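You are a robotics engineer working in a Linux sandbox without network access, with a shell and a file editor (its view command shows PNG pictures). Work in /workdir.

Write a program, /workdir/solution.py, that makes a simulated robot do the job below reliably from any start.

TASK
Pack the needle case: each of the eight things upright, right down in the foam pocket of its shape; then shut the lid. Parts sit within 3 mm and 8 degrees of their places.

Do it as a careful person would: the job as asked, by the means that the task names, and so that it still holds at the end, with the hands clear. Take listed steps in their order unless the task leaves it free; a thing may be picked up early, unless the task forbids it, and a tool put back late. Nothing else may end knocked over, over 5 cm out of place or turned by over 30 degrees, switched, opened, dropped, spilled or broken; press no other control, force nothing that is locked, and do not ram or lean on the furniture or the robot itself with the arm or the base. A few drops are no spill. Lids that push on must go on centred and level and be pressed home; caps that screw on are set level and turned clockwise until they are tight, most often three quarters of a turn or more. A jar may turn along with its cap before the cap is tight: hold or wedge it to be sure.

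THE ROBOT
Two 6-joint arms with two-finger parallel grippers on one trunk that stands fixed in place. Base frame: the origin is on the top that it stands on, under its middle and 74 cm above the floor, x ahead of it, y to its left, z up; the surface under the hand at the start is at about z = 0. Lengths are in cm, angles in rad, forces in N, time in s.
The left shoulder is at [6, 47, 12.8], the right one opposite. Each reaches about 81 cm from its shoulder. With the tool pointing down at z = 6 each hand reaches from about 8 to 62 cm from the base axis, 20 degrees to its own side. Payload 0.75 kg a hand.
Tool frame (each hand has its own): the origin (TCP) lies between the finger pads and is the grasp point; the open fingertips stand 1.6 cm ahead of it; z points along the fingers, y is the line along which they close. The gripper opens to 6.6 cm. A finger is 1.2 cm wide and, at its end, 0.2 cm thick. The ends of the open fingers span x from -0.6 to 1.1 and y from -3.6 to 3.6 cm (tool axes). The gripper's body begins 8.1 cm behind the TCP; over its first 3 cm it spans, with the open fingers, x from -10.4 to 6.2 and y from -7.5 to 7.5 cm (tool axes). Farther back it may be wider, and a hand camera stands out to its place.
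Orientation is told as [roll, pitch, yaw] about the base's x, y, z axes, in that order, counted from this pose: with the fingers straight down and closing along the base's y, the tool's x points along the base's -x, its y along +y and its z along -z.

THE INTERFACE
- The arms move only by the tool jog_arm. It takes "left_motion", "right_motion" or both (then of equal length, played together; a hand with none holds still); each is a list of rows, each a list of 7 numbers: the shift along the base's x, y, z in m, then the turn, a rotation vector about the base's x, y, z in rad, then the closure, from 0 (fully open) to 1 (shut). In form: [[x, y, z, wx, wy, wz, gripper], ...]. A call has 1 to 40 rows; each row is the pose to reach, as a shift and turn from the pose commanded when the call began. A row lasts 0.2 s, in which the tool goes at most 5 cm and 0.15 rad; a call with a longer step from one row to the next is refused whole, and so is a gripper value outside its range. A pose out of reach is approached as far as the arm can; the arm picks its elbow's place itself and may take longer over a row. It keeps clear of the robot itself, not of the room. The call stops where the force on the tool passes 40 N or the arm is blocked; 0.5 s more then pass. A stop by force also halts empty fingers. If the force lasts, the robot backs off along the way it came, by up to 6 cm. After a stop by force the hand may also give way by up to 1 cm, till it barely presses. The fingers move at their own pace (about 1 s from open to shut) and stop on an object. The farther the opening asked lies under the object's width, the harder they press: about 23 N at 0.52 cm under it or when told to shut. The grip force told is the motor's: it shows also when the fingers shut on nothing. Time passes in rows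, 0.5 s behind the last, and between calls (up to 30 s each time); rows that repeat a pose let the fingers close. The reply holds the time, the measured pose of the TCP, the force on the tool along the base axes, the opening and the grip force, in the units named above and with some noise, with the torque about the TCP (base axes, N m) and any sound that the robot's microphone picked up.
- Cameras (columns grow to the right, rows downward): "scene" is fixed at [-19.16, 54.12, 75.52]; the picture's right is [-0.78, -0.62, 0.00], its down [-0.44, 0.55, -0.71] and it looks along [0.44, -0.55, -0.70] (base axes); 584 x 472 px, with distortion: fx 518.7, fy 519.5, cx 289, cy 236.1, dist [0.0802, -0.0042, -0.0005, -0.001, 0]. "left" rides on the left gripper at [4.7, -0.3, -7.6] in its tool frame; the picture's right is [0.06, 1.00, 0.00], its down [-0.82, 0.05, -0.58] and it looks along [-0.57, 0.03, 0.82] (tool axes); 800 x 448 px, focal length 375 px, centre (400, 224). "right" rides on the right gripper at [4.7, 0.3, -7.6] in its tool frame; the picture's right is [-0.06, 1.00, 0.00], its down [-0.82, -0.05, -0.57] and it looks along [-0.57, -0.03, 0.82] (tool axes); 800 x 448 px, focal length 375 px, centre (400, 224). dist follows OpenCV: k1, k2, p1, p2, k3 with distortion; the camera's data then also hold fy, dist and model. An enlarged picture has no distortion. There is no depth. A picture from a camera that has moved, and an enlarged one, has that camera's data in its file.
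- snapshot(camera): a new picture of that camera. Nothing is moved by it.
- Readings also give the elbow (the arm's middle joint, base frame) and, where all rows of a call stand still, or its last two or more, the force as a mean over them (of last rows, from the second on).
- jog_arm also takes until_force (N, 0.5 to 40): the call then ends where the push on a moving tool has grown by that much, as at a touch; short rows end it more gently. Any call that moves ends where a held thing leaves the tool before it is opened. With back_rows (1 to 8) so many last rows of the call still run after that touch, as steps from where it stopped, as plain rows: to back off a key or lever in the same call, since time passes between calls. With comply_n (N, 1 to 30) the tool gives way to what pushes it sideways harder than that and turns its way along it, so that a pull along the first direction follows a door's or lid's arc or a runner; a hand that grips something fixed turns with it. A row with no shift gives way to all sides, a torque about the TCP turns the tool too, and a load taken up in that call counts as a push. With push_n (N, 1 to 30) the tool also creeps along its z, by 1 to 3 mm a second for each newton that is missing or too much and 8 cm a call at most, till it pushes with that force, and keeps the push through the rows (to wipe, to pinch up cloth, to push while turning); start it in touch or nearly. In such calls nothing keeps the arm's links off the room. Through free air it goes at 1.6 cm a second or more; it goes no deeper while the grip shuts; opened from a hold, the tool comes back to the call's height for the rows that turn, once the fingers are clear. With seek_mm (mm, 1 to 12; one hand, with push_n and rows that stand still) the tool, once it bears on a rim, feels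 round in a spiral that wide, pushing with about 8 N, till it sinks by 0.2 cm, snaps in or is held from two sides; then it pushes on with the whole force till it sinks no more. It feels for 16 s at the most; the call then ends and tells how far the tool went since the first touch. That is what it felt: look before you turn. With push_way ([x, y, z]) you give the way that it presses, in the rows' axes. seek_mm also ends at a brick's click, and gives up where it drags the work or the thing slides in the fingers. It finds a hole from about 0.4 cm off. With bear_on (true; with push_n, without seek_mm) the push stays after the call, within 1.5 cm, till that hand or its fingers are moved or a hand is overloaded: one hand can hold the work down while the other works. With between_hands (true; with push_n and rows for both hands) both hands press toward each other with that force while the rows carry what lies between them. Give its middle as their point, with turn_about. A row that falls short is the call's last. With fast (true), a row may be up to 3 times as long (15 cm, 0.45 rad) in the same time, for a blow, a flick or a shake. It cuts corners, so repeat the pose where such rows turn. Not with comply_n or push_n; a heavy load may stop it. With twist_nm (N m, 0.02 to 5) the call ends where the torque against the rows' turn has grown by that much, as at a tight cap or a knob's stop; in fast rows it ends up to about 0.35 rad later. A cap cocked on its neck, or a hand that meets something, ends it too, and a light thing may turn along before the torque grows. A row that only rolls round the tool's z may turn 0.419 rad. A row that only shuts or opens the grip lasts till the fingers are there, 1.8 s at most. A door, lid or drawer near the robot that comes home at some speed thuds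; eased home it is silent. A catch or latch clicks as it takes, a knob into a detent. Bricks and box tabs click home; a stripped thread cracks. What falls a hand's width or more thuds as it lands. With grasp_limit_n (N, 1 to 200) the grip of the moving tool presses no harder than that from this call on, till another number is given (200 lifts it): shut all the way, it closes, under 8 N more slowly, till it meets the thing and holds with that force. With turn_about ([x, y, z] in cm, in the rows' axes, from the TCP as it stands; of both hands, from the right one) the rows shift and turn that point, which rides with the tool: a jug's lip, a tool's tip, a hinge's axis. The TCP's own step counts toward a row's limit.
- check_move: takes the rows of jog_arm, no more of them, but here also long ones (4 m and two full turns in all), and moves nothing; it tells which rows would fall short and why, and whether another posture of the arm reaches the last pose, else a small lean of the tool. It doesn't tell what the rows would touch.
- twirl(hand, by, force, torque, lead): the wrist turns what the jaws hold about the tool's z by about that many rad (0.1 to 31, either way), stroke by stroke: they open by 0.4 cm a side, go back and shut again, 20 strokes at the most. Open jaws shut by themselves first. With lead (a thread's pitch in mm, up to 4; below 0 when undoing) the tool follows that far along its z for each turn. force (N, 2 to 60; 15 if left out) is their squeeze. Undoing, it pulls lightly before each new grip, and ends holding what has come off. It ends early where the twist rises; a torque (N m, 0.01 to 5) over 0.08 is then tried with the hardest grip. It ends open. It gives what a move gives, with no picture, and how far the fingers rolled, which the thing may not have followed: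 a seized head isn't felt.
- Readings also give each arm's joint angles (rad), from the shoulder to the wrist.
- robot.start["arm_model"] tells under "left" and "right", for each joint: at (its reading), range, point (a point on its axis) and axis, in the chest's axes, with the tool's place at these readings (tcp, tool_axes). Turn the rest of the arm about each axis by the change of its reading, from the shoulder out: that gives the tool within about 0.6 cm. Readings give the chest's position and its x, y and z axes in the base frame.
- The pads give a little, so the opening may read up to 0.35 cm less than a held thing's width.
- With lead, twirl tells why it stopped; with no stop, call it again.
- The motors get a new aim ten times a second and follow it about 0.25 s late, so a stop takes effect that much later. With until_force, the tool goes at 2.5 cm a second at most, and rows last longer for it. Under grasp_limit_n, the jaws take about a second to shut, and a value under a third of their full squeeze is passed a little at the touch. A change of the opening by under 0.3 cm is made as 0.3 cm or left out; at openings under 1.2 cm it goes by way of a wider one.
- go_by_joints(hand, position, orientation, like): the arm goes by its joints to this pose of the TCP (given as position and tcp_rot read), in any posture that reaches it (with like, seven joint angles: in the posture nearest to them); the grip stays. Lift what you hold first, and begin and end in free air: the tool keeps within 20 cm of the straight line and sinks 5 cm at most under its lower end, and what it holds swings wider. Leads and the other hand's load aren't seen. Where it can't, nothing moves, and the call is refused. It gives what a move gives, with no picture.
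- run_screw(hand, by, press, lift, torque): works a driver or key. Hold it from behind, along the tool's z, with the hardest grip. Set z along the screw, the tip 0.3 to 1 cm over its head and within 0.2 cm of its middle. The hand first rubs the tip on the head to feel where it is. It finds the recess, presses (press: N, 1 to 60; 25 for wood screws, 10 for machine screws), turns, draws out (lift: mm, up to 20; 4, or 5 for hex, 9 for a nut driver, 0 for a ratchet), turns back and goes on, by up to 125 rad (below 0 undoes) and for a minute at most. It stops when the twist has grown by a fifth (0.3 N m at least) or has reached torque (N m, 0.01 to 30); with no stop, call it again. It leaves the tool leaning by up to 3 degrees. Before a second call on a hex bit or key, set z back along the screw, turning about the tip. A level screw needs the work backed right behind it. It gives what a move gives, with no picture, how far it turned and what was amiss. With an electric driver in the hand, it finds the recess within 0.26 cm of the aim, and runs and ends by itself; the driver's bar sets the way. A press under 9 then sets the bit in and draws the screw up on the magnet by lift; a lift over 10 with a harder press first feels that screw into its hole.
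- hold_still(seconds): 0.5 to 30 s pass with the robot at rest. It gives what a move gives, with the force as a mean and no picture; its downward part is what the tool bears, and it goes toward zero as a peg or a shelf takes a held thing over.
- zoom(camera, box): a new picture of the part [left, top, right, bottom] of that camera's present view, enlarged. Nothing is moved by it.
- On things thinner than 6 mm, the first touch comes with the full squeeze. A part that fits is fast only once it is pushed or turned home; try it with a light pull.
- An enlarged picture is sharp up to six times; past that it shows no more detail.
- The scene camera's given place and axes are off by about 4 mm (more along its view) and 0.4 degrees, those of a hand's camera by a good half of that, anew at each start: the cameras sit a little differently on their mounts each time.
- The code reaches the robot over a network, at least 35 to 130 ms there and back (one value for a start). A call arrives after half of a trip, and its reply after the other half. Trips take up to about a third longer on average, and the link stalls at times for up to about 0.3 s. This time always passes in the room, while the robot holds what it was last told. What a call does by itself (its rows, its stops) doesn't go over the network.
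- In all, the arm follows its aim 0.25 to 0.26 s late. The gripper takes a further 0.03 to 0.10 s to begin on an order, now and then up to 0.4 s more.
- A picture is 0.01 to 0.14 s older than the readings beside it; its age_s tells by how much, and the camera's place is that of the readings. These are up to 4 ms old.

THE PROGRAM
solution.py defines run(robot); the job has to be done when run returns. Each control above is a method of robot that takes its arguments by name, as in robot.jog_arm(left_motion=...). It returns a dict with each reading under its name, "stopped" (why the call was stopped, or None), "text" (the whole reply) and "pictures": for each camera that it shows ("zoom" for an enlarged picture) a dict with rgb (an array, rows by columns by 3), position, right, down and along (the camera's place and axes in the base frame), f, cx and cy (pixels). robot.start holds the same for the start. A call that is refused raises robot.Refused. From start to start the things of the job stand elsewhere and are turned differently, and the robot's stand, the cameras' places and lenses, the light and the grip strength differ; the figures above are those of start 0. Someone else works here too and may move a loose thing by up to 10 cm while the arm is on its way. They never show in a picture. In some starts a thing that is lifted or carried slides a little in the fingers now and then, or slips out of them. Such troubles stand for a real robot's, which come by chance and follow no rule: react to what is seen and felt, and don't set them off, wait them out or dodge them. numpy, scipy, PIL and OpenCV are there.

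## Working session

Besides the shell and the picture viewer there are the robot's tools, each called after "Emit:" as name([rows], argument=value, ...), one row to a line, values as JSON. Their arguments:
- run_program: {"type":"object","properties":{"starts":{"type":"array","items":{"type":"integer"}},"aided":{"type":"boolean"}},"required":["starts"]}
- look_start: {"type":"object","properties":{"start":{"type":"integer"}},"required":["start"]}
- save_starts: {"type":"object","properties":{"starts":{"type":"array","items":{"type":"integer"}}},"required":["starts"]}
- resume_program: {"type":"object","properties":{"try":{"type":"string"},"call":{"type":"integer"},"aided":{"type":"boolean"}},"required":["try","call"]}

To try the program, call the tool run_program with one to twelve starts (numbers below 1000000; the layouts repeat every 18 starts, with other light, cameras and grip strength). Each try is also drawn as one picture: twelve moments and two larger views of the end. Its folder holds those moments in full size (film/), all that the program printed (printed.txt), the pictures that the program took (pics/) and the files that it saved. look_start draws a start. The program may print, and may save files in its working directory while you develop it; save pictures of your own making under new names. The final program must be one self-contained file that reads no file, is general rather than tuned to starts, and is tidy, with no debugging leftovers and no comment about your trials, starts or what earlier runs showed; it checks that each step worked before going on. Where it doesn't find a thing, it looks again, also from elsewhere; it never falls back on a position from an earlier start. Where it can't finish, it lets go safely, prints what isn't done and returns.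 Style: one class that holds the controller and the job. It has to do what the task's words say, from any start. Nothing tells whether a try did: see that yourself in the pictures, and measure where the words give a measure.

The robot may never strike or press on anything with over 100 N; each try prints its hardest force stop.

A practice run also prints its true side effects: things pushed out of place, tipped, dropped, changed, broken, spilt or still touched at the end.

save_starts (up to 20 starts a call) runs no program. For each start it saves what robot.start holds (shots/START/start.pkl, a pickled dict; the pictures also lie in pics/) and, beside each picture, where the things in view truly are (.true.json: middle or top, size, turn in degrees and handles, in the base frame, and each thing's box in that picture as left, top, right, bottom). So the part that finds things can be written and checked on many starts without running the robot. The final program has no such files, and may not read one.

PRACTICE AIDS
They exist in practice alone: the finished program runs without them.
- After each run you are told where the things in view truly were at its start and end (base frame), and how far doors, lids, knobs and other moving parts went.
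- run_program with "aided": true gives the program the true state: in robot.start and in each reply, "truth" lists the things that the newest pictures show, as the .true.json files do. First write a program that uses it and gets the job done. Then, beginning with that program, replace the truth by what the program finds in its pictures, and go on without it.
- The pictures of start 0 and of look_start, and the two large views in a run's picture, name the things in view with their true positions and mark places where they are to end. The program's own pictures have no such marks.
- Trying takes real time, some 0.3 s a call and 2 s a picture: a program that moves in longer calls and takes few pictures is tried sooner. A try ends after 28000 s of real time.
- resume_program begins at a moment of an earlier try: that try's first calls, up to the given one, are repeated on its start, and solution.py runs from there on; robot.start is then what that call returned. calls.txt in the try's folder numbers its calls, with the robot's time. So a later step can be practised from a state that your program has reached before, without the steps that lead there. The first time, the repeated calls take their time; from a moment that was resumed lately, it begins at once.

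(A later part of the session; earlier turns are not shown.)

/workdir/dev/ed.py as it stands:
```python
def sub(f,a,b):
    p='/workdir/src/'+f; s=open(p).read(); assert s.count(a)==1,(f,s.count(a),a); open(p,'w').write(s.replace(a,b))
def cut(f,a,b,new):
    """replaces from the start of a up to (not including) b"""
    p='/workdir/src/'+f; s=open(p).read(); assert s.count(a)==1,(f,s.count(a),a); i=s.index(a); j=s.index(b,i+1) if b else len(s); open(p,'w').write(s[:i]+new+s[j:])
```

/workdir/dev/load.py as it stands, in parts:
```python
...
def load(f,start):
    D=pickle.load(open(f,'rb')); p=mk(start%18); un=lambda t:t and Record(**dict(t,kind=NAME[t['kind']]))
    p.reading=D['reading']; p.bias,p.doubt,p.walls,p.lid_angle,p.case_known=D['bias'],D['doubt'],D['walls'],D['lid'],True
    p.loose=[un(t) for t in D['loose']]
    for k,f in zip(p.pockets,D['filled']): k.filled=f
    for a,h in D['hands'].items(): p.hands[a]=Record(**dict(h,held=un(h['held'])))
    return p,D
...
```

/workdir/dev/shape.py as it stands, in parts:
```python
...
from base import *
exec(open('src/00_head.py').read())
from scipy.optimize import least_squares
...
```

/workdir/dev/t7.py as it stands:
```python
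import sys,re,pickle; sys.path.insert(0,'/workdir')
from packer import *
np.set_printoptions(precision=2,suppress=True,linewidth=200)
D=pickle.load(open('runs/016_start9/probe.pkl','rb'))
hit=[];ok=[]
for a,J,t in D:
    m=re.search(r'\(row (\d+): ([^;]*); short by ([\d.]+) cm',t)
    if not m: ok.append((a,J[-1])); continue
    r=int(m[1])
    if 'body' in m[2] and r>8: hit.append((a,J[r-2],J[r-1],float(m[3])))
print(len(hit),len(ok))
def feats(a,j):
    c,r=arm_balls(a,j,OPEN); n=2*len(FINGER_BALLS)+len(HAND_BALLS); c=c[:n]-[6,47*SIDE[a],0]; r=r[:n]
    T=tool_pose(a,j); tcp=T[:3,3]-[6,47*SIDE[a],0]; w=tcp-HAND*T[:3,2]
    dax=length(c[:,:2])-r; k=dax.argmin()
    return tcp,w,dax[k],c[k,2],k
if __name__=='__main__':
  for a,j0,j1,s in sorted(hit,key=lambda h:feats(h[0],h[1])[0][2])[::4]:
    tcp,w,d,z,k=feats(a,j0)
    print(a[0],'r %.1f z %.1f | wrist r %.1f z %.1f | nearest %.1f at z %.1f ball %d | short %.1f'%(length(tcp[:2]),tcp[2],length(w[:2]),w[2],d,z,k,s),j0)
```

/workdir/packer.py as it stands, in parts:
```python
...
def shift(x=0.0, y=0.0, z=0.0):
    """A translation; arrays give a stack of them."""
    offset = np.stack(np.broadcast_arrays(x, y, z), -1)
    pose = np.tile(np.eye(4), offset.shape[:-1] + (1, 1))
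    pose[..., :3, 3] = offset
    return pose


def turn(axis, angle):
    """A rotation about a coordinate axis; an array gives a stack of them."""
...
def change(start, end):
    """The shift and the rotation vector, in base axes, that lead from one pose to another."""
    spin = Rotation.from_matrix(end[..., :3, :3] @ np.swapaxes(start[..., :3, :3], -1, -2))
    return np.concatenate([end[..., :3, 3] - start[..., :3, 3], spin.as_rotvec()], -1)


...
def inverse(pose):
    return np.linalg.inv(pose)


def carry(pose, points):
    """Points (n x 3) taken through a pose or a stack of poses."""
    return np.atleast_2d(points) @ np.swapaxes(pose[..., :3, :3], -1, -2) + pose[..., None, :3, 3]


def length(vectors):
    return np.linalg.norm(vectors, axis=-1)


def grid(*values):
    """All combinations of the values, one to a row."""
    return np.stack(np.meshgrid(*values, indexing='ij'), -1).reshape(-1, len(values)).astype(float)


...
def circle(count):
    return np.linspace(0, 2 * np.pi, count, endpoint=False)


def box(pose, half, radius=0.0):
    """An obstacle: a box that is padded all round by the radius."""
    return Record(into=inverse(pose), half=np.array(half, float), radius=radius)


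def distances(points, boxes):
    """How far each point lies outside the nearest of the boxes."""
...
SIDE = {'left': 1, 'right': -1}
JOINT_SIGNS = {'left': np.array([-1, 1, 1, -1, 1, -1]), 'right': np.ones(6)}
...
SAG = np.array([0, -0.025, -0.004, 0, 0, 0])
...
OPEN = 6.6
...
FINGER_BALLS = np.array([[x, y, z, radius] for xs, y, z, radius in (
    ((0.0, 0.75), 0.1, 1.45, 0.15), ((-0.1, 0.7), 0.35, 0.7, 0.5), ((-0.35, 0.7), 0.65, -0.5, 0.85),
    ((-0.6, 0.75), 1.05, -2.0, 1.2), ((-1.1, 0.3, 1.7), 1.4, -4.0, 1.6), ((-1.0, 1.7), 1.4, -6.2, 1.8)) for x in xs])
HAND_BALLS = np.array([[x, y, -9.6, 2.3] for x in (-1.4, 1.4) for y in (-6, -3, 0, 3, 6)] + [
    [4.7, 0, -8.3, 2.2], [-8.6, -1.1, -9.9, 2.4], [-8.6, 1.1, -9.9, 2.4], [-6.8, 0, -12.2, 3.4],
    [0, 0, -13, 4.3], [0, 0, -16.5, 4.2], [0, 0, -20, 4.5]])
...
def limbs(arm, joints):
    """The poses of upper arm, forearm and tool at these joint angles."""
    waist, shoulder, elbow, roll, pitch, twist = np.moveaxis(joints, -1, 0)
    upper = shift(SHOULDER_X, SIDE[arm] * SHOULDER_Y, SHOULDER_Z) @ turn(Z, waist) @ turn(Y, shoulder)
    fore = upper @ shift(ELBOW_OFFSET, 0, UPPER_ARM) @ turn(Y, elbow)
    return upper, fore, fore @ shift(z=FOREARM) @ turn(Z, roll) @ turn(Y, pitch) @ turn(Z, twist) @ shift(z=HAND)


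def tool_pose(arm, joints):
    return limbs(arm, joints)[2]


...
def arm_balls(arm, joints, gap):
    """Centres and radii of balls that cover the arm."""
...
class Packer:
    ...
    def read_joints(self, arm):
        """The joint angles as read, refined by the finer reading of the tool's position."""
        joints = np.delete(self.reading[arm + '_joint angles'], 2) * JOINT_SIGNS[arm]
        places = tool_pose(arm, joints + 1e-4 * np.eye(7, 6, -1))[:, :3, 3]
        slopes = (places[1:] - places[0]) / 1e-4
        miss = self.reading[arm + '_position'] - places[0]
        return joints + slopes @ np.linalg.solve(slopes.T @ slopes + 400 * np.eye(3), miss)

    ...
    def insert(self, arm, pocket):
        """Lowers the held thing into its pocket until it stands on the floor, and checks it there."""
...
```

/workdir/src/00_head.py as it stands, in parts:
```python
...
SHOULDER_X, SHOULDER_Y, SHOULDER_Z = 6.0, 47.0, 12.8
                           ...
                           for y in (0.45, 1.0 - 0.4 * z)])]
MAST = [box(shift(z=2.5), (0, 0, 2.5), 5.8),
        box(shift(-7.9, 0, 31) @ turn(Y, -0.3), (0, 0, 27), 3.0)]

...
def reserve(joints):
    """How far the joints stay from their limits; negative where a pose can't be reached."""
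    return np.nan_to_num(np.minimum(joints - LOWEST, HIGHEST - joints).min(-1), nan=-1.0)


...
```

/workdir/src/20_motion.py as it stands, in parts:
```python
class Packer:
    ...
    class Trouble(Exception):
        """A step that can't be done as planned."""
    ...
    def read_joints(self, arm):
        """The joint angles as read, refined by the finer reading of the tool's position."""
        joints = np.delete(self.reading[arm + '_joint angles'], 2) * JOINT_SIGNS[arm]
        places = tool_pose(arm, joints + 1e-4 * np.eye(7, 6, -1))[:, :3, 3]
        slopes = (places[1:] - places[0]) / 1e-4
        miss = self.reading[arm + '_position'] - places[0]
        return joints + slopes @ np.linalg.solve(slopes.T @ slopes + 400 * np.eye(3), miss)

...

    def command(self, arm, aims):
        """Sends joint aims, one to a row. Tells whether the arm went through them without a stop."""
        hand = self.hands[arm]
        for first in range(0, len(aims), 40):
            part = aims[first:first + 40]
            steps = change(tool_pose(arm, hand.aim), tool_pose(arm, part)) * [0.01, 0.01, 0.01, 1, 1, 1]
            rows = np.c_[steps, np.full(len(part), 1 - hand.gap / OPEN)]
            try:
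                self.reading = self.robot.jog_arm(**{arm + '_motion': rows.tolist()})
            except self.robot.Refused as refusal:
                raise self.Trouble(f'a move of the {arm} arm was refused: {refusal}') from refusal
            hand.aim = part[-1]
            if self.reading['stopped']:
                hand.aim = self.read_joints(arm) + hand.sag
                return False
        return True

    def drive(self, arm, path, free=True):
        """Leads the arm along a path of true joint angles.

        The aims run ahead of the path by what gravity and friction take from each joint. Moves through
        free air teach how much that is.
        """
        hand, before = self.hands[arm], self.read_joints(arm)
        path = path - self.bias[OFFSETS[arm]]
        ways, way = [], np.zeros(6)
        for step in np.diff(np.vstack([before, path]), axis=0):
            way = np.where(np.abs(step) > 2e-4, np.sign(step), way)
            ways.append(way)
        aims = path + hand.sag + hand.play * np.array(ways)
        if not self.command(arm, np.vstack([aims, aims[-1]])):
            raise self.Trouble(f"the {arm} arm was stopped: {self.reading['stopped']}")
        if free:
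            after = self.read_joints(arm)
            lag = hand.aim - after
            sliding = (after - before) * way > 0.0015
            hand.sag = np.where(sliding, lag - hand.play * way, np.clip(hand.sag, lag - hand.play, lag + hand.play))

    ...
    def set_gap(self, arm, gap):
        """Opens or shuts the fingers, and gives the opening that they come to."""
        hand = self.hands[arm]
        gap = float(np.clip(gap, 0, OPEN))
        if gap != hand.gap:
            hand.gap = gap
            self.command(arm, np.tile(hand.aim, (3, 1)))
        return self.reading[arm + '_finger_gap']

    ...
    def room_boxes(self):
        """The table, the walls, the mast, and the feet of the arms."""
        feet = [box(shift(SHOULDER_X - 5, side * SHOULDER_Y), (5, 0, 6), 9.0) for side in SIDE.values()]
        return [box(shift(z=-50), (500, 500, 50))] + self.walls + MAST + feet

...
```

```bash
cd /workdir && cat > dev/t9.py <<'E'
import sys; sys.path.insert(0,'/workdir/dev')
from t7 import *
mid=[(a,j0+(j1-j0)*.5) for a,j0,j1,s in hit]
def dist(L,z): return np.array([length(carry(tool_pose(a,j),[0,0,z])[0]-[6,47*SIDE[a],12.8]) for a,j in L])
for z in np.arange(-20,4,2.):
    d=dist(mid,z); print(z,np.percentile(d,[0,5,25,50,75,95,100]),np.sort(dist(ok,z))[:3])
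J=np.array([j for a,j in mid]); k=np.argsort(J[:,2])
for j in J[k][::6]: print(j[2].round(2),(j[4]*np.cos(j[3])).round(2),j)
E
python3 dev/t9.py
```

```text
250 71
-20.0 [13.73 16.58 19.75 22.08 24.32 27.02 29.34] [13.23 13.32 13.54]
-18.0 [12.98 15.6  18.34 20.43 22.51 25.21 27.65] [12.4  12.67 12.75]
-16.0 [12.16 14.51 16.95 18.92 20.82 23.31 26.  ] [11.74 12.22 12.36]
-14.0 [11.05 13.85 15.79 17.55 19.11 21.74 24.4 ] [11.4  11.96 12.02]
-12.0 [10.02 13.1  14.78 16.21 17.65 20.38 22.87] [11.26 11.3  11.41]
-10.0 [ 9.3  11.98 13.53 15.1  16.68 19.01 21.41] [10.71 10.87 11.57]
-8.0 [ 8.99 10.97 12.43 14.09 15.9  18.14 20.05] [10.47 10.65 10.85]
-6.0 [ 8.73  9.85 11.21 13.2  15.68 17.87 19.23] [10.02 10.05 10.05]
-4.0 [ 7.54  8.57 10.18 12.67 15.66 18.4  20.41] [8.24 8.26 9.18]
-2.0 [ 6.09  7.43  9.22 12.84 15.74 19.25 21.71] [6.59 6.59 7.43]
0.0 [ 4.97  6.2   8.54 12.87 16.12 20.23 23.12] [5.17 5.19 5.83]
2.0 [ 3.9   5.24  8.33 13.36 16.92 21.39 24.6 ] [4.24 4.3  4.56]
2.33 1.51 [1.52 0.06 2.33 0.03 1.51 1.83]
2.4 1.37 [ 0.13 -0.    2.4   0.3   1.43  0.42]
2.42 1.97 [-1.29 -0.81  2.42  0.15  1.99  0.47]
2.43 1.64 [-1.02 -0.28  2.43 -0.02  1.64 -2.32]
2.45 1.93 [ 0.08 -0.78  2.45  0.08  1.93  0.65]
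2.46 1.81 [ 2.19 -0.6   2.46 -0.39  1.96  1.75]
2.47 1.8 [-1.36 -0.79  2.47  0.46  2.01  0.49]
2.48 1.74 [-0.36 -0.78  2.48  0.39  1.89 -1.83]
2.5 1.58 [ 0.92 -0.24  2.5  -0.32  1.66  2.05]
2.5 1.78 [ 0.36 -0.74  2.5   0.45  1.98 -2.15]
2.51 1.52 [ 0.12 -0.2   2.51  0.28  1.58 -1.96]
2.52 1.23 [ 0.68 -0.05  2.52  0.06  1.23  2.47]
2.53 1.33 [-0.95 -0.55  2.53 -0.03  1.34 -0.8 ]
2.54 1.2 [ 1.95 -0.43  2.54 -0.16  1.22 -0.75]
2.55 1.36 [-0.4  -0.24  2.55 -0.37  1.45  1.31]
2.55 1.7 [-1.7  -0.91  2.55  0.33  1.8  -1.77]
2.56 1.66 [ 0.2  -1.02  2.56 -0.02  1.66  1.89]
2.56 1.22 [-0.15 -0.51  2.56  0.05  1.22  1.85]
2.57 1.56 [-1.42 -0.85  2.57 -0.11  1.57 -0.54]
2.58 1.63 [-0.28 -1.09  2.58  0.05  1.64 -1.81]
2.59 1.53 [-1.52 -1.01  2.59 -0.12  1.54  1.25]
2.59 1.58 [-0.42 -0.7   2.59  0.31  1.67 -1.46]
2.6 1.14 [ 2.41 -0.15  2.6  -0.4   1.24  0.38]
2.61 1.53 [ 1.33 -1.04  2.61 -0.41  1.67 -0.09]
2.62 1.25 [-0.78 -0.62  2.62 -0.06  1.25 -0.15]
2.63 1.16 [ 0.21 -0.7   2.63  0.12  1.16 -1.13]
2.63 1.06 [ 0.1  -0.54  2.63 -0.06  1.06 -1.21]
2.65 1.45 [ 0.3  -0.86  2.65  0.02  1.46 -0.59]
2.66 1.42 [ 1.7  -0.66  2.66 -0.31  1.49  1.2 ]
2.66 1.48 [ 0.51 -0.92  2.66 -0.25  1.52 -2.18]
2.67 1.29 [-1.19 -0.96  2.67  0.13  1.3   0.49]
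2.68 0.82 [ 1.78 -0.38  2.68  0.09  0.82  1.19]
2.68 0.79 [ 0.26 -0.28  2.68  0.47  0.89 -2.45]
2.69 0.96 [ 1.34 -0.55  2.69  0.17  0.97  2.38]
2.7 1.01 [ 1.57 -0.6   2.7  -0.02  1.01  0.69]
2.71 1.0 [-1.75 -0.7   2.71  0.42  1.09 -2.89]
2.72 1.12 [ 0.67 -0.8   2.72 -0.39  1.21  1.52]
2.75 1.49 [-0.61 -0.79  2.75  0.56  1.76 -1.31]
2.76 0.71 [-1.23 -0.51  2.76  0.1   0.71  1.63]
2.78 1.1 [-0.93 -1.25  2.78  0.7   1.43 -2.33]
2.81 1.07 [ 0.99 -1.11  2.81 -0.7   1.4  -1.57]
2.85 0.45 [-1.23 -0.48  2.85  0.74  0.61 -0.67]
```

```bash
cd /workdir && cat > dev/t8.py <<'E'
import sys; sys.path.insert(0,'/workdir/dev')
from t7 import *
from scipy.optimize import least_squares
def prep(L):
    return [np.array(x) for x in zip(*[(shift(-6,-47*SIDE[a])@tool_pose(a,j),inverse(limbs(a,j)[0])@tool_pose(a,j),turn(Z,-j[0])@shift(-6,-47*SIDE[a])@tool_pose(a,j)) for a,j in L])]
mid=[(a,j0+(j1-j0)*.5) for a,j0,j1,s in hit]
B,U,W=prep(mid)
def seg(P,a,b):
    a=np.array(a,float);b=np.array(b,float); t=np.clip((P-a)@(b-a)/((b-a)@(b-a)),0,1); return length(P-a-t[...,None]*(b-a))
def parts(p,B,U,W):
    H=np.vstack([grid([0],[0],np.linspace(p[0],-20,21))]); rad=np.zeros(21)
    G=grid([p[8]],np.linspace(-1,1,5)*p[6],[p[7]]); H=np.vstack([H,G,[[p[9],0,p[10]]]]); rad=np.r_[rad,[p[5]]*5,p[11]]
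    return np.array([(seg(carry(B,H),[p[12],0,p[1]],[p[13],0,p[2]])-rad).min(1)-p[3],(seg(carry(U,H),[0,0,0],[0,0,30])-rad).min(1)-p[4]])
f=lambda p:parts(p,B,U,W).min(0)
best=None
rng=np.random.default_rng(0)
for k in range(24):
    r=least_squares(f,np.array([0,0,4,14,8,0,4,-8,0,4,-8,-1,0,0])+rng.normal(size=14)*1.5,loss='soft_l1',bounds=([-12,-12,-5,5,3,-6,0,-14,-6,-10,-16,-8,-15,-8],[6,10,14,22,14,6,10,4,6,10,3,5,8,8]))
    if best is None or r.cost<best.cost: best=r
r=best; print(r.x,np.percentile(f(r.x),[0,2,10,50,90,98,100]))
P=parts(r.x,B,U,W); print(np.bincount(P.argmin(0)))
for i in np.argsort(-np.abs(P.min(0)))[:8]: print(P[:,i],mid[i][1],B[i][:3,3],B[i][:3,2])
print(np.sort(parts(r.x,*prep(ok)).min(0))[:10])
E
python3 dev/t8.py 2>&1 | tail -14; python3 - <<'E'
import json,glob
for i in range(18):
    T=json.load(open(glob.glob(f'/workdir/shots/{i}/pics/*scene*.true.json')[0]))
    T=T if isinstance(T,list) else T.get('things',T)
    import numpy as np
    d=sorted((round(min(np.hypot(t['centre'][0]-6,t['centre'][1]-s*47) for s in (1,-1)),1),t['name'],t['centre'][:2]) for t in T if 'centre' in t)
    print(i,d[0],d[1])
E
```

```text
250 71
[ -2.51   2.12   2.51  13.99   7.16  -0.2    3.73  -1.87  -0.09  -0.39 -10.57   4.99   0.69  -0.15] [-2.53 -2.03 -1.2   0.05  1.07  1.66  2.08]
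[163  87]
[ 0.27 -2.53] [-0.28 -1.09  2.58  0.05  1.64 -1.81] [ 6.44 -0.87 14.48] [ 0.03  0.04 -1.  ]
[ 0.34 -2.45] [-0.29 -1.06  2.57  0.05  1.64 -1.83] [ 6.44 -0.87 14.48] [ 0.01  0.05 -1.  ]
[-2.44  7.37] [-0.2   0.12  2.49  0.35  1.3   0.09] [12.86  4.12  2.19] [-0.57  0.45 -0.69]
[-0.23 -2.31] [ 0.4  -1.35  2.83 -0.04  1.16  0.08] [10.85  3.82 10.5 ] [ 0.46  0.15 -0.88]
[5.26 2.08] [ 2.19 -0.6   2.46 -0.39  1.96  1.75] [ 3.04  7.93 18.2 ] [ 0.64 -0.29 -0.71]
[ 1.04 -2.05] [-0.06 -1.09  2.56 -0.02  1.7   1.36] [ 5.44 -0.79 15.17] [-0.03 -0.02 -1.  ]
[2.04 7.69] [-0.92 -0.01  2.33 -0.12  1.62 -0.07] [  6.19 -12.     8.68] [-0.52  0.5  -0.69]
[ 0.69 -2.03] [ 0.2  -1.02  2.56 -0.02  1.66  1.89] [ 6.45  0.82 14.58] [-0.05 -0.03 -1.  ]
[-1.04 -1.02 -0.98 -0.93 -0.84 -0.75 -0.68 -0.66 -0.56 -0.45]
0 (np.float64(17.8), 'record centre', [13.9, 31.0]) (np.float64(21.5), 'stylus box', [27.5, -46.2])
1 (np.float64(24.2), 'record centre', [28.5, -38.1]) (np.float64(31.7), 'record centre', [35.5, 35.5])
2 (np.float64(25.9), 'record weight', [19.8, -25.1]) (np.float64(26.0), 'record centre', [2.1, -21.3])
3 (np.float64(22.8), 'stylus cleaner bottle', [26.5, 37.1]) (np.float64(32.0), 'record brush', [28.6, -24.4])
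4 (np.float64(20.0), 'stylus cleaner bottle', [23.8, 37.8]) (np.float64(22.1), 'record centre', [28.0, -45.1])
5 (np.float64(16.7), 'record centre', [16.5, 34.0]) (np.float64(18.4), 'music drive', [23.9, 42.9])
6 (np.float64(22.8), 'record centre', [12.6, 25.2]) (np.float64(23.8), 'record centre', [20.7, -28.3])
7 (np.float64(13.8), 'music drive', [10.7, 34.0]) (np.float64(22.3), 'record brush', [7.0, -24.7])
8 (np.float64(19.0), 'record centre', [19.3, 33.4]) (np.float64(24.1), 'stylus box', [26.5, -34.4])
9 (np.float64(13.5), 'record centre', [12.1, -35.0]) (np.float64(22.3), 'stylus box', [27.1, -39.7])
10 (np.float64(18.8), 'stylus box', [16.9, -31.7]) (np.float64(31.3), 'stylus cleaner bottle', [27.9, 24.7])
11 (np.float64(17.1), 'record centre', [19.4, -36.3]) (np.float64(22.7), 'record weight', [17.7, -27.5])
12 (np.float64(22.7), 'record weight', [20.6, -29.6]) (np.float64(26.5), 'stylus box', [17.7, 23.2])
13 (np.float64(13.2), 'record centre', [19.2, -46.0]) (np.float64(25.9), 'record weight', [16.1, -23.1])
14 (np.float64(27.3), 'record centre', [28.6, -31.6]) (np.float64(27.9), 'music drive', [23.6, 25.4])
15 (np.float64(18.5), 'record centre', [7.6, -28.6]) (np.float64(20.6), 'stylus box', [22.1, -34.2])
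16 (np.float64(19.9), 'stylus box', [20.8, 33.7]) (np.float64(25.8), 'record centre', [13.5, -22.3])
17 (np.float64(19.7), 'record centre', [25.7, -47.3]) (np.float64(24.3), 'record weight', [22.7, -29.4])
```

```bash
cd /workdir && cat > dev/t9.py <<'E'
import sys; sys.path.insert(0,'/workdir/dev')
from t7 import *
N=2*len(FINGER_BALLS)+len(HAND_BALLS)
S=14
ims=[np.full((S*36,S*30,3),255,np.uint8) for _ in range(4)]
for a,j0,j1,s in hit:
    c,r=arm_balls(a,j0,OPEN); c=c[:N]; r=r[:N]; b=c-[6,47*SIDE[a],0]; u=carry(inverse(limbs(a,j0)[0]),c)
    for k in range(N):
        col=(0,0,255) if k<26 else (255,0,0) if k<36 else (0,160,0) if k<40 else (0,0,0)
        cv2.circle(ims[0],(int(S*length(b[k,:2])),int(S*(33-b[k,2]))),int(S*r[k]),col,1)
        if b[k,2]<7: cv2.circle(ims[1],(int(S*(8+b[k,0])),int(S*(8-b[k,1]*SIDE[a]))),int(S*r[k]),col,1)
        if abs(u[k,1])<4: cv2.circle(ims[2],(int(S*(4+u[k,0])),int(S*(18-u[k,2]))),int(S*r[k]),col,1)
    T=tool_pose(a,j0); p=carry(T,[[0,0,0],[0,0,-20]])-[6,47*SIDE[a],0]
    q=carry(T,grid([0],[0],np.linspace(0,-20,11)))-[6,47*SIDE[a],0]
    cv2.polylines(ims[3],[np.c_[S*length(q[:,:2]),S*(33-q[:,2])].astype(np.int32)],False,(0,0,0),1)
for im in ims:
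    for x in range(0,40,5): cv2.line(im,(S*x,0),(S*x,8),(0,0,0),2)
cv2.imwrite('v/self.png',np.hstack(ims))
E
python3 dev/t9.py
```

```text
250 71
```

View /workdir/v/self.png

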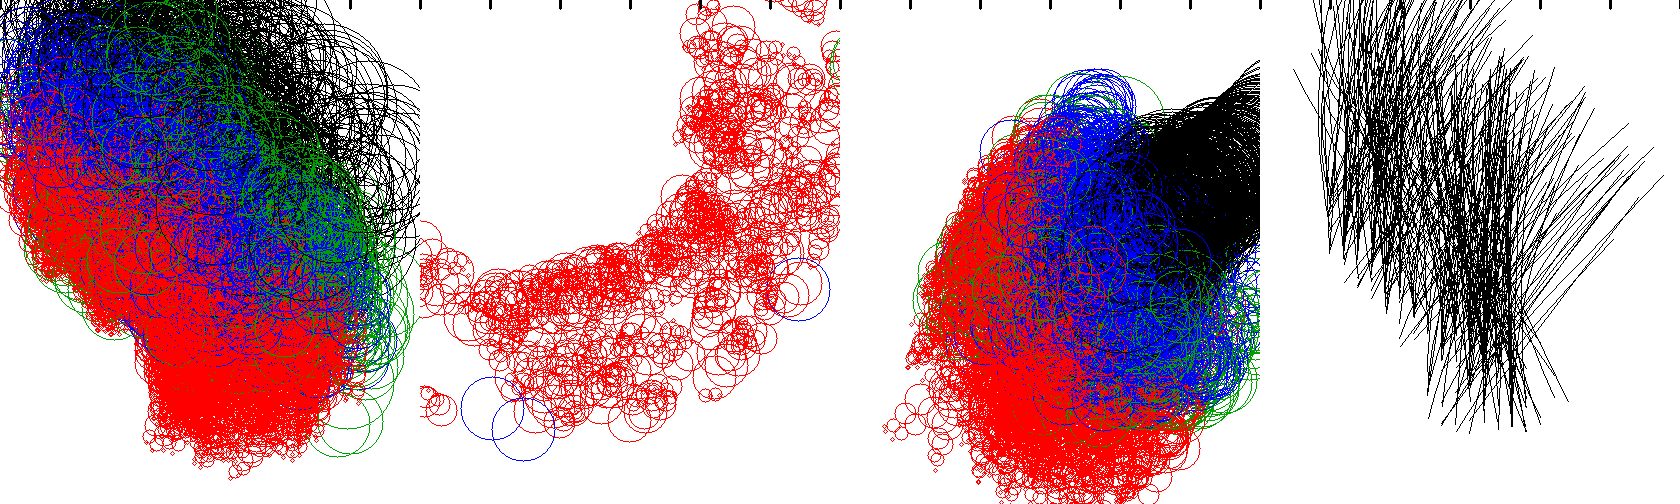

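```bash
cd /workdir && cat > dev/t8.py <<'E'
import sys; sys.path.insert(0,'/workdir/dev')
from t7 import *
from scipy.optimize import least_squares
N=2*len(FINGER_BALLS)+len(HAND_BALLS)
def prep(L):
    out=[]
    for a,j in L:
        c,r=arm_balls(a,j,OPEN); c=c[:N]; r=r[:N]; U=limbs(a,j)[0]
        out.append((c-[6,47*SIDE[a],0],carry(inverse(U),c),carry(inverse(U@turn(Y,-j[1])),c)))
    return [np.array(x) for x in zip(*out)],r
mid=[(a,j0+(j1-j0)*.5) for a,j0,j1,s in hit]
(B,U,W),R=prep(mid)
def bx(P,c,h,r):
    q=np.abs(P-c)-h; return length(np.maximum(q,0))+np.minimum(q.max(-1),0)-r
def cyl(P,rad,top,r):
    q=np.stack([length(P[...,:2])-rad,P[...,2]-top],-1); return length(np.maximum(q,0))+np.minimum(q.max(-1),0)-r
def parts(p,B,U,W,arg=False):
    R2=R+np.r_[[0]*26,[p[8]]*10,p[9],[p[10]]*3,[0]*3]
    D=np.array([cyl(B,p[0],p[1],1),bx(B,[-10,0,0],[10+p[2],p[3],p[1]],1),bx(U,[0,0,15],[p[4],p[5],15+p[4]],1),bx(W,[0,0,-5],[p[6],p[7],5],1)])-R2
    return D if arg else D.min(-1)
f=lambda p:parts(p,B,U,W).min(0)
best=None
rng=np.random.default_rng(0)
for k in range(10):
    r=least_squares(f,np.array([10,8,2,10,3,5,4,6,0,0,0])+rng.normal(size=11)*1,loss='soft_l1')
    if best is None or r.cost<best.cost: best=r
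r=best; print(r.x,np.percentile(f(r.x),[0,2,10,50,90,98,100]))
P=parts(r.x,B,U,W); print(np.bincount(P.argmin(0))); D=parts(r.x,B,U,W,True)
for i in np.argsort(-np.abs(P.min(0)))[:12]: print(P[:,i],mid[i][1],D[:,i].min(0).argmin(),tool_pose(*mid[i])[:3,3]-[6,47*SIDE[mid[i][0]],0])
(B2,U2,W2),_=prep(ok); print(np.sort(parts(r.x,B2,U2,W2).min(0))[:10])
print(np.bincount(D.min(0).argmin(-1)))
E
python3 dev/t8.py 2>&1 | tail -20
```

```text
250 71
[  9.69   8.09 -29.08 -31.01   1.87   4.94   7.87  -1.15  -0.38  -0.7   -1.12] [-1.62 -1.37 -0.87 -0.01  0.86  1.56  1.86]
[131   0  94  25]
[ 7.06 42.73  1.86  2.55] [ 1.26 -0.85  2.41  0.03  1.94 -1.38] 1 [ 0.82  4.42 18.83]
[ 7.6  44.47  1.73  5.52] [-0.1  -0.87  2.42  0.25  1.99 -1.51] 1 [ 3.59  4.16 19.62]
[ 6.36 43.45  1.66  2.27] [-0.06 -0.69  2.41 -0.07  2.    1.63] 14 [ 4.26 -1.45 18.72]
[ 8.32 43.34  1.66  4.23] [-1.29 -0.81  2.42  0.15  1.99  0.47] 14 [ 3.59 -2.71 19.07]
[ 8.09 44.48  1.66  4.31] [ 0.63 -0.57  2.41  0.18  2.04  0.42] 14 [ 1.73  5.22 18.76]
[-1.62 47.97  4.57 -0.15] [ 1.35 -0.43  2.68  0.04  0.93 -1.31] 10 [ 2.79 15.25  3.79]
[-1.59 48.88  5.61  2.59] [-1.84 -0.04  2.62  0.48  1.13 -1.7 ] 10 [  4.97 -13.62   2.  ]
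[ 6.17 43.84  1.56  2.61] [ 1.46 -0.61  2.41 -0.06  2.03 -1.43] 0 [ 1.55  4.22 18.63]
[-1.54 49.06  4.76  0.74] [-1.1  -0.41  2.66 -0.22  0.99  1.5 ] 23 [  3.62 -15.07   4.16]
[ 6.44 45.53  1.5   5.3 ] [ 0.08 -0.84  2.46  0.3   1.95  1.75] 13 [ 2.95  5.79 18.44]
[-1.47 48.33  3.1  -0.14] [-0.98 -0.54  2.72  0.11  1.11 -0.07] 23 [ 7.93 -8.33  4.77]
[ 1.46 51.59  7.2   2.32] [ 0.33 -0.28  2.63  0.49  0.96 -2.78] 11 [13.36 12.79  3.97]
[-0.81 -0.59 -0.53 -0.39 -0.38 -0.37 -0.16 -0.11 -0.1   0.04]
[ 7 22  7 13  7 15  9  8  4  0 11  3  3 18 27  8 12  7  6  9  4  7  1 14  4  4  0  0  0  0  2  2  0  0  0  5  6  3  2]
```

```bash
cd /workdir && cat > dev/t9.py <<'E'
import sys; sys.path.insert(0,'/workdir/dev')
from t7 import *
N=2*len(FINGER_BALLS)+len(HAND_BALLS)
def foot(a,j,h,rad):
    c,r=arm_balls(a,j,OPEN); return (distances(c[:N],[box(shift(1,47*SIDE[a]),(5,0,h),rad)])-r[:N]).min()
for h,rad in((6,10.7),(7,10.7),(6,11.2),(8,10.7)):
    d=np.array([foot(a,j1,h,rad) for a,j0,j1,s in hit]); J=np.array([j1 for a,j0,j1,s in hit])
    z=np.array([tool_pose(a,j1)[2,3] for a,j0,j1,s in hit])
    print(h,rad,'low hits',np.percentile(d[z<8],[0,10,50,90,100]))
    for k in(.2,.27,.33):
        v=J[:,2]+k*J[:,4]*np.cos(J[:,3]); print('  ',k,np.sort(v[d>0.7])[:6],(d>.7).sum())
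E
python3 dev/t9.py
```

```text
250 71
6 10.7 low hits [-4.37 -2.18 -0.93  0.08  0.7 ]
   0.2 [2.8  2.81 2.82 2.82 2.82 2.82] 13
   0.27 [2.94 2.95 2.95 2.96 2.96 2.96] 13
   0.33 [3.06 3.06 3.07 3.07 3.07 3.07] 13
7 10.7 low hits [-5.14 -2.85 -1.29 -0.17  0.45]
   0.2 [2.81 2.83 2.84 2.84 2.84 2.87] 6
   0.27 [2.95 2.96 2.97 2.97 2.97 2.99] 6
   0.33 [3.07 3.07 3.07 3.08 3.09 3.1 ] 6
6 11.2 low hits [-4.87 -2.68 -1.43 -0.42  0.2 ]
   0.2 [2.8  2.81 2.82 2.82 2.82 2.83] 11
   0.27 [2.94 2.95 2.95 2.96 2.96 2.96] 11
   0.33 [3.06 3.06 3.07 3.07 3.07 3.08] 11
8 10.7 low hits [-5.85 -3.38 -1.59 -0.33  0.36]
   0.2 [2.83] 1
   0.27 [2.96] 1
   0.33 [3.07] 1
```

```bash
cd /workdir && cat dev/ed.py dev/whole.py dev/odd.py dev/build.sh; python3 - <<'E'
import pickle,glob,numpy as np,sys
sys.path.insert(0,'/workdir'); from packer import *
np.set_printoptions(precision=3,suppress=True,linewidth=200)
for r in sorted(glob.glob('runs/01[3-5]*')):
    S=np.array([h['sag'] for f in glob.glob(r+'/way*.pkl') for h in pickle.load(open(f,'rb'))['hands'].values()])
    if len(S): print(r,S.min(0),S.max(0))
E
```

```text
def sub(f,a,b):
    p='/workdir/src/'+f; s=open(p).read(); assert s.count(a)==1,(f,s.count(a),a); open(p,'w').write(s.replace(a,b))
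def cut(f,a,b,new):
    """replaces from the start of a up to (not including) b"""
    p='/workdir/src/'+f; s=open(p).read(); assert s.count(a)==1,(f,s.count(a),a); i=s.index(a); j=s.index(b,i+1) if b else len(s); open(p,'w').write(s[:i]+new+s[j:])
import sys; sys.path.insert(0,'/workdir/dev')
from wrap import *
def run(robot):
    d=Dev(robot)
    try: d.work()
    except Exception: traceback.print_exc(file=LOG); print(traceback.format_exc()[-400:])
    d.p('END',[int(k.filled) for k in d.pockets],d.shut,'setbacks',d.setbacks,'cpu %.0f'%time.process_time())
    print('END',sum(k.filled for k in d.pockets),d.shut,'setbacks',d.setbacks)
    pickle.dump({k:v for k,v in d.__dict__.items() if k in('bias','doubt','walls','white')},open('state.pkl','wb'))
import sys,re,glob
for run in sys.argv[1:]:
  for d in sorted(glob.glob(f'/workdir/runs/{run}*'),key=lambda d:(d.split('_')[0],int(d.split('start')[1].split('_')[0]))):
    print('#',d.split('/')[-1]); last=''
    for l in open(d+'/log.txt'):
        l=l.rstrip()
        if 'MOVE' in l: last=l
        n=[float(x) for x in re.findall(r'-?\d+\.\d*',l)]
        odd=any(w in l for w in('STOPPED','Setback','LID 1','TRUECASE','EXAMINE','SLIP','False','WRONG','RELAY',' at ','Traceback','Error','thud','reach','END','Not done','UP[')) 
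        if '] case ' in l and int(l[1:l.index(']')])<60: odd=False
        if ' held ' in l and 'err' in l:
            e=[float(x) for x in l.split('err [')[1].split(']')[0].split()]; odd|=max(abs(e[0]),abs(e[1]))>.17
        if ' obs ' in l and odd: l=l.split('(')[0].rsplit(' ',1)[0]+' '+' '.join(x for x in re.findall(r'\w+\([^)]*\)',l) if any(w in x for w in('WRONG','UP','?')))
        if odd:
            if last and last!=l: print('  ',last[:70])
            last=''; print('  ',re.sub(r' +',' ',l)[:170])
#!/bin/bash
cd /workdir; cat src/*.py > packer.py; python3 -c "import packer"
runs/015_start10 [-0.014 -0.076 -0.052 -0.03  -0.035 -0.025] [ 0.012 -0.008  0.068  0.023  0.032  0.042]
runs/015_start11 [-0.011 -0.05  -0.027 -0.015 -0.015 -0.038] [ 0.013 -0.004  0.021  0.021  0.021  0.015]
runs/015_start5 [-0.018 -0.066 -0.03  -0.032 -0.043 -0.032] [ 0.016 -0.013  0.06   0.022  0.023  0.039]
runs/015_start6 [-0.023 -0.054 -0.047 -0.017 -0.025 -0.025] [ 0.017 -0.002  0.029  0.023  0.028  0.022]
runs/015_start7 [-0.04  -0.113 -0.084 -0.058 -0.094 -0.082] [0.013 0.002 0.136 0.082 0.086 0.051]
runs/015_start8 [-0.017 -0.069 -0.036 -0.027 -0.033 -0.014] [0.014 0.003 0.045 0.016 0.025 0.023]
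runs/015_start9 [  -0.857  -23.341   -5.264 -137.046   -2.523  -71.088] [57.281  3.051 31.172 19.849 47.956  1.405]
```

```bash
cd /workdir && python3 - <<'E'
import pickle,glob,numpy as np,sys,re
sys.path.insert(0,'/workdir'); from packer import *
np.set_printoptions(precision=3,suppress=True,linewidth=200)
for r in ['runs/015_start7','runs/015_start5']:
  print(r)
  last={}
  for f in sorted(glob.glob(r+'/way*.pkl'),key=lambda f:int(re.findall(r'way(\d+)',f)[0])):
    d=pickle.load(open(f,'rb')); a=d['arm']; h=d['hands'][a]
    j=np.delete(d['reading'][a+'_joint angles'],2)*JOINT_SIGNS[a]
    off=change(tool_pose(a,j+SAG),tool_pose(a,h['aim']))
    if a not in last or np.abs(off-last[a])[:3].max()>.6: print(re.findall(r'way(\d+)',f)[0],a,h['sag'],off)
    last[a]=off
E
grep -c . runs/015_start7/calls.txt; grep -i "TEXT" runs/015_start7/log.txt | head -5 | cut -c1-300
```

```text
runs/015_start7
2 left [ 0.    -0.025 -0.004  0.     0.     0.   ] [-0.019 -0.053 -0.008 -0.002  0.001 -0.001]
3 right [ 0.    -0.022 -0.004  0.    -0.002  0.   ] [-0.068 -0.093  0.034 -0.002 -0.005 -0.002]
12 left [-0.012 -0.021 -0.019  0.025  0.026 -0.029] [-0.577 -0.009  0.312  0.01   0.004  0.003]
17 left [-0.004 -0.031  0.    -0.003  0.002  0.001] [-0.401 -0.155 -0.054  0.001  0.    -0.003]
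19 left [ 0.003 -0.037 -0.    -0.016  0.009  0.005] [-0.482  0.198  0.995 -0.02  -0.006 -0.01 ]
28 right [ 0.002 -0.024 -0.015 -0.    -0.    -0.011] [-0.257  0.104  0.57   0.01  -0.004  0.012]
58 left [-0.003 -0.02  -0.007 -0.     0.006 -0.001] [0.038 0.031 0.075 0.    0.    0.002]
66 left [-0.014 -0.035 -0.017  0.018  0.007 -0.011] [-0.216 -0.505  1.476 -0.029 -0.017 -0.011]
80 left [-0.006 -0.051  0.014  0.006 -0.023 -0.004] [-0.321 -0.489  0.687 -0.013 -0.022 -0.012]
113 left [-0.015 -0.043 -0.016  0.04  -0.012 -0.029] [-0.136 -0.913  1.753 -0.059 -0.019 -0.011]
176 right [-0.003 -0.041  0.008  0.024  0.001 -0.012] [-0.     0.198  1.372  0.027 -0.011 -0.005]
197 left [-0.022 -0.033 -0.026  0.004 -0.003 -0.014] [ 0.15  -0.401  0.927 -0.003 -0.032 -0.006]
223 left [-0.024 -0.035 -0.035  0.05   0.016 -0.028] [-0.041 -0.639  2.203 -0.008 -0.059 -0.007]
239 left [ 0.001  0.002 -0.08   0.002  0.086 -0.028] [-0.077 -0.422  0.591  0.017  0.042 -0.034]
245 right [ 0.011 -0.017 -0.004 -0.005 -0.001  0.011] [-0.005  0.169 -0.057 -0.003 -0.001  0.002]
255 left [-0.027 -0.036 -0.027  0.014  0.002 -0.017] [ 0.044 -0.34   1.1    0.004 -0.038 -0.01 ]
312 left [-0.023 -0.038 -0.027  0.046 -0.002 -0.019] [-0.151 -0.614  2.258 -0.032 -0.057 -0.006]
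314 right [ 0.013 -0.021 -0.006 -0.009  0.006  0.013] [-0.11   0.047  0.145 -0.01   0.001 -0.   ]
324 right [ 0.013 -0.03  -0.004 -0.017  0.001  0.019] [-0.296  0.185  0.905  0.017 -0.014  0.004]
340 right [ 0.008 -0.04   0.03  -0.012 -0.022  0.008] [-0.248  0.02  -0.026  0.001 -0.012  0.006]
342 left [-0.03  -0.038 -0.02   0.012 -0.004 -0.027] [ 0.086 -0.47   0.916 -0.002 -0.036 -0.003]
362 right [ 0.005 -0.037  0.008 -0.008 -0.015  0.009] [-0.411  0.035  0.744  0.015 -0.018  0.009]
376 right [ 0.005 -0.016 -0.007 -0.007 -0.001  0.001] [ 0.045 -0.039  0.003 -0.006  0.     0.001]
388 left [-0.005 -0.059  0.011 -0.014 -0.031  0.004] [-0.239 -0.56   1.926 -0.057 -0.026 -0.008]
runs/015_start5
2 left [ 0.    -0.025 -0.004  0.     0.     0.   ] [-0.01   0.002 -0.027  0.001  0.001 -0.   ]
3 right [ 0.    -0.019 -0.004  0.     0.     0.   ] [-0.022  0.047  0.142  0.002 -0.004 -0.   ]
11 left [-0.005 -0.027 -0.017 -0.003  0.023 -0.004] [-0.211  0.223  0.751  0.001  0.001 -0.001]
14 left [-0.001 -0.062  0.058 -0.005 -0.038  0.005] [-0.187  0.017 -0.19  -0.011  0.005  0.013]
33 right [-0.004 -0.025 -0.012  0.014  0.006 -0.005] [-0.347  0.069  0.637  0.013 -0.003  0.013]
36 right [ 0.011 -0.025 -0.004 -0.032 -0.006  0.039] [-0.461  0.059  0.013 -0.004  0.002 -0.008]
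39 right [-0.001 -0.024 -0.013  0.007  0.009 -0.006] [0.223 0.069 0.035 0.003 0.004 0.008]
84 right [ 0.002 -0.035  0.     0.002 -0.008  0.   ] [ 0.153  0.148  1.015  0.008 -0.025 -0.003]
101 right [ 0.002 -0.054  0.036  0.003 -0.024 -0.002] [-0.151  0.105  0.093  0.008 -0.006 -0.   ]
131 right [-0.    -0.036 -0.012  0.01  -0.004  0.002] [-0.004  0.293  1.594  0.031 -0.013 -0.006]
132 left [ 0.003 -0.026 -0.003 -0.001  0.004 -0.   ] [-0.168  0.01   0.097 -0.002  0.     0.003]
154 right [ 0.01  -0.013 -0.011 -0.002  0.005  0.013] [ 0.093  0.18   0.019 -0.004  0.004 -0.005]
165 right [ 0.004 -0.047  0.016 -0.006 -0.021  0.003] [-0.098  0.214  1.574  0.036 -0.013  0.006]
181 left [ 0.001 -0.018 -0.005  0.002  0.002  0.001] [-0.043  0.001  0.074  0.001 -0.    -0.002]
208 left [-0.007 -0.066  0.06   0.007 -0.043 -0.009] [-0.374  0.036 -0.175 -0.005 -0.011 -0.006]
219 left [-0.018 -0.032 -0.004  0.009  0.017 -0.032] [-0.214 -0.105  0.449 -0.002 -0.009  0.003]
231 left [-0.009 -0.048  0.018  0.003 -0.02  -0.011] [-0.657 -0.052  1.265 -0.035 -0.005 -0.005]
233 right [ 0.009 -0.014 -0.01  -0.003  0.003  0.009] [ 0.054  0.124  0.043 -0.004  0.008 -0.003]
244 right [ 0.008 -0.029 -0.011 -0.011 -0.     0.01 ] [-0.105  0.439  0.941  0.023 -0.011  0.006]
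268 right [ 0.016 -0.028 -0.007 -0.01   0.007  0.015] [ 0.024  0.212  0.53   0.002 -0.013  0.005]
282 right [ 0.003 -0.039  0.005  0.003 -0.014 -0.003] [-0.033  0.24   1.134  0.023 -0.022 -0.   ]
283 left [ 0.006 -0.025 -0.003  0.001  0.001  0.005] [-0.13   0.124  0.046 -0.001  0.     0.001]
294 right [-0.002 -0.019 -0.01   0.     0.009 -0.001] [-0.073 -0.024  0.174 -0.001  0.003 -0.002]
304 right [ 0.01  -0.025 -0.018 -0.01   0.004  0.012] [ 0.17   0.555  0.858  0.016 -0.018  0.007]
309 right [ 0.005 -0.045 -0.01  -0.011 -0.005  0.003] [ 0.084  0.129  1.743  0.029 -0.034  0.007]
317 right [ 0.01  -0.019 -0.013 -0.008  0.006  0.017] [-0.062  0.483  0.549  0.006 -0.011  0.005]
337 right [ 0.006 -0.036 -0.006 -0.002 -0.004  0.005] [ 0.093  0.432  0.905  0.024 -0.021  0.007]
359 right [ 0.003 -0.026 -0.005  0.013  0.002 -0.006] [-0.136 -0.    -0.342 -0.002  0.018 -0.002]
366 left [ 0.001 -0.026 -0.005  0.001  0.01   0.001] [-0.235  0.157  0.123  0.005  0.006  0.001]
383 right [ 0.    -0.028 -0.01   0.005  0.008 -0.002] [-0.358  0.213  0.703  0.008  0.001  0.009]
389 right [ 0.007 -0.038  0.009  0.001 -0.015 -0.001] [-0.09   0.241  0.075  0.006 -0.007 -0.001]
391
[386] TEXT ['heard: click']
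```

```bash
cd /workdir && grep -h STOPPED runs/01*/log.txt | sed 's/^\[[0-9]*\]//; s/[0-9.]\+/#/g' | sort | uniq -c; grep -n "Setback\|MOVE" runs/015_start9/log.txt | head -30 | cut -c1-140; grep -h "" runs/015_start9/log.txt | sed -n '/^\[24[0-9]\]/,/^\[256\]/p' | cut -c1-220 | head -20
```

```text
      1  STOPPED stopped in row # (left hand): the held thing left the tool; the commanded pose is now the
      1  STOPPED stopped in row # (right hand): the arm was blocked (forearm on something outside); the co
      2  STOPPED stopped in row # (right hand): the arm was blocked (forearm on something outside); the com
      1  STOPPED stopped in row # (right hand): the arm was blocked (hand on something outside); the comma
      1  STOPPED stopped in row # (right hand): the arm was blocked (upper arm on something outside); the 
      1  STOPPED stopped in row # (right hand): the arm was blocked (upper arm on something outside); the c
      1  STOPPED stopped in row # (right hand): the arm was blocked; the commanded pose is now the measured
      1  STOPPED stopped in row # (right hand): the force on the tool passed its limit at # N (the readin
      5  STOPPED stopped in row # (right hand): the force on the tool passed its limit at # N (the reading
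16:[78] === MOVE drive left 4.3 direct w 1.6 lean 25
22:[108] === MOVE box right 3.3 direct w 3.2 lean 10
28:[133] === MOVE centre left 3.6 direct w 3.8 lean 5
34:[159] === MOVE bottle left 1.2 direct w 1.6 lean 5
42:[191] === MOVE box right 4.4 direct w 3.2 lean 20
45:Setback: the stylus box is not where it was.
48:[216] === MOVE centre right 5.9 direct w 3.8 lean 20
59:Setback: the fingers met something at the record centre.
61:[247] === MOVE brush right 3.3 direct w 2.2 lean 5
64:Setback: the record brush is not where it was.
67:[270] === MOVE weight right 1.9 direct w 2.4 lean 10
75:[301] === MOVE box right 3.4 direct w 3.2 lean 5
78:Setback: the stylus box is not where it was.
81:[328] === MOVE centre right 6.8 direct w 3.8 lean 10
85:Setback: the fingers met something at the record centre.
88:[354] === MOVE brush right 4.0 direct w 2.2 lean 10
92:Setback: the fingers met something at the record brush.
94:[382] === MOVE box right 3.6 direct w 3.2 lean 0
107:Setback: the right arm was stopped: stopped in row 3 (right hand): the force on the tool passed its limit at 42 N (the readings are from
110:Setback: the stylus box is not seen well in the fingers.
113:Setback: the stylus box is not seen well in the fingers.
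116:Setback: the stylus box is not seen well in the fingers.
119:Setback: the stylus box is not seen well in the fingers.
122:Setback: the stylus box is not seen well in the fingers.
125:Setback: the stylus box is not seen well in the fingers.
131:[459] === MOVE centre right 8.2 direct w 3.8 lean 10
134:Setback: the record centre is not where it was.
139:[483] === MOVE brush right 4.3 direct w 2.2 lean 0
142:Setback: the record brush is not where it was.
146:[507] === MOVE box right 4.0 direct w 3.2 lean 5
[247] EXAMINE centre(11.5,-35.0 0.91/1.0 err0.6) lying 0.995 tumbled 0.971
[247] === MOVE brush right 3.3 direct w 2.2 lean 5
[253] obs right
[253] at take < advance
Setback: the record brush is not where it was.
[259] obs right weight(40.3,-34.8 0.93/1.0 err0.7) brush(11.5,-25.3 0.90/0.8? err0.8)
[270] EXAMINE brush(11.6,-25.5 0.87/1.0 err0.7) lying 0.987 tumbled 0.947
[270] === MOVE weight right 1.9 direct w 2.4 lean 10
[273] obs right weight(40.4,-34.9 0.90/0.8 err0.6) brush(11.6,-25.4 0.85/0.7 err0.8)
[275] obs right weight(40.4,-34.9 0.94/1.0 err0.6) brush(11.5,-25.4 0.87/0.9 err0.8)
[275] settle 0 [ 0.23 -0.04  0.1 ]
[288] held weight  0.76/99 0.76/101 d [-0.02 -0.01 -0.01 -0.09] err [-0.02  0.03 -0.03] tilt 1.1 vs 1
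[295] press 0.8 True 1 [-0.04 -0.08  0.82]
[296] press 0.0 True 1 [-0.06 -0.05  0.21]
[300] CHECK weight True 0.92 [-0.05 -0.06 -0.07  0.4  -0.11] true [-0.13  0.08  0.05] 0
[301] === MOVE box right 3.4 direct w 3.2 lean 5
[307] obs right
[307] at take < advance
Setback: the stylus box is not where it was.
[313] obs right box(8.3,7.9 0.71/1.0? err0.8)
```

```bash
cd /workdir && cp -r src dev/src_v1 && python3 - <<'E'
import sys; sys.path.insert(0,'dev')
from ed import *
sub('00_head.py','''MAST = [box(shift(z=2.5), (0, 0, 2.5), 5.8),
        box(shift(-7.9, 0, 31) @ turn(Y, -0.3), (0, 0, 27), 3.0)]''','''MAST = [box(shift(z=2.5), (0, 0, 2.5), 5.8), box(shift(-7.9, 0, 31) @ turn(Y, -0.3), (0, 0, 27), 3.0)]
FEET = [box(shift(SHOULDER_X - 5, side * SHOULDER_Y), (5, 0, 6), 10.7) for side in SIDE.values()]''')
cut('20_motion.py','    def command(self','    def drive(self','''    def command(self, arm, aims, gripping=False):
        """Sends joint aims, one to a row. Near the arm's foot or its limits they are checked first."""
        hand = self.hands[arm]
        for first in range(0, len(aims), 40):
            part = aims[first:first + 40]
            poses = tool_pose(arm, part)
            steps = change(tool_pose(arm, hand.aim), poses) * [0.01, 0.01, 0.01, 1, 1, 1]
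            motion = {arm + '_motion': np.c_[steps, np.full(len(part), 1 - hand.gap / OPEN)].tolist()}
            cramped = distances(poses[:, :3, 3], FEET).min() < 10 or reserve(part).min() < 0
            try:
                if cramped and not gripping and 'fall short' in self.robot.check_move(**motion)['text']:
                    raise self.Trouble(f'the {arm} arm would meet its own foot or its limits')
                self.reading = self.robot.jog_arm(**motion)
            except self.robot.Refused as refusal:
                raise self.Trouble(f'a move of the {arm} arm was refused: {refusal}') from refusal
            hand.aim = part[-1]
            stop = self.reading['stopped'] or ('out of reach' in self.reading['text'] and 'out of reach')
            if stop:
                hand.aim, hand.sag = self.read_joints(arm) + SAG * (not self.reading['stopped']), SAG.copy()
                self.setbacks += 3 * ('blocked' in stop or 'force' in stop)
                if not gripping:
                    raise self.Trouble(f"the {arm} arm did not finish its move ({stop.split(';')[0]})")

''')
sub('20_motion.py','''        if not self.command(arm, np.vstack([aims, aims[-1]])):
            raise self.Trouble(f"the {arm} arm was stopped: {self.reading['stopped']}")
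''','''        self.command(arm, np.vstack([aims, aims[-1]]))
''')
sub('20_motion.py','''            self.command(arm, np.tile(hand.aim, (3, 1)))''','''            self.command(arm, np.tile(hand.aim, (3, 1)), gripping=True)''')
sub('20_motion.py','''        feet = [box(shift(SHOULDER_X - 5, side * SHOULDER_Y), (5, 0, 6), 9.0) for side in SIDE.values()]
        return [box(shift(z=-50), (500, 500, 50))] + self.walls + MAST + feet''','''        return [box(shift(z=-50), (500, 500, 50))] + self.walls + MAST + FEET''')
E
grep -h "STOPPED\|left the tool" -r runs/01*/calls.txt runs/01*/printed.txt | head -3 | cut -c1-600; grep -rh "commanded pose is now" runs/0*/ --include=*.txt | cut -c1-400 | sort -u | head -5
```

```text
Setback: the left arm was stopped: stopped in row 10 (left hand): the held thing left the tool; the commanded pose is now the measured one.
Setback: the right arm was stopped: stopped in row 13 (right hand): the arm was blocked (forearm on something outside); the commanded pose is now the measured one.
Setback: the right arm was stopped: stopped in row 3 (right hand): the force on the tool passed its limit at 42 N (the readings are from after the stop); the commanded pose is now the measured one.
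Setback: the right arm was stopped: stopped in row 4 (right hand): the force on the tool passed its limit at 40 N (the readings are from after the stop); the commanded pose is now the measured one.
Trying again: the right arm was stopped: stopped in row 1 (right hand): the held thing left the tool; the commanded pose is now the measured one.
```

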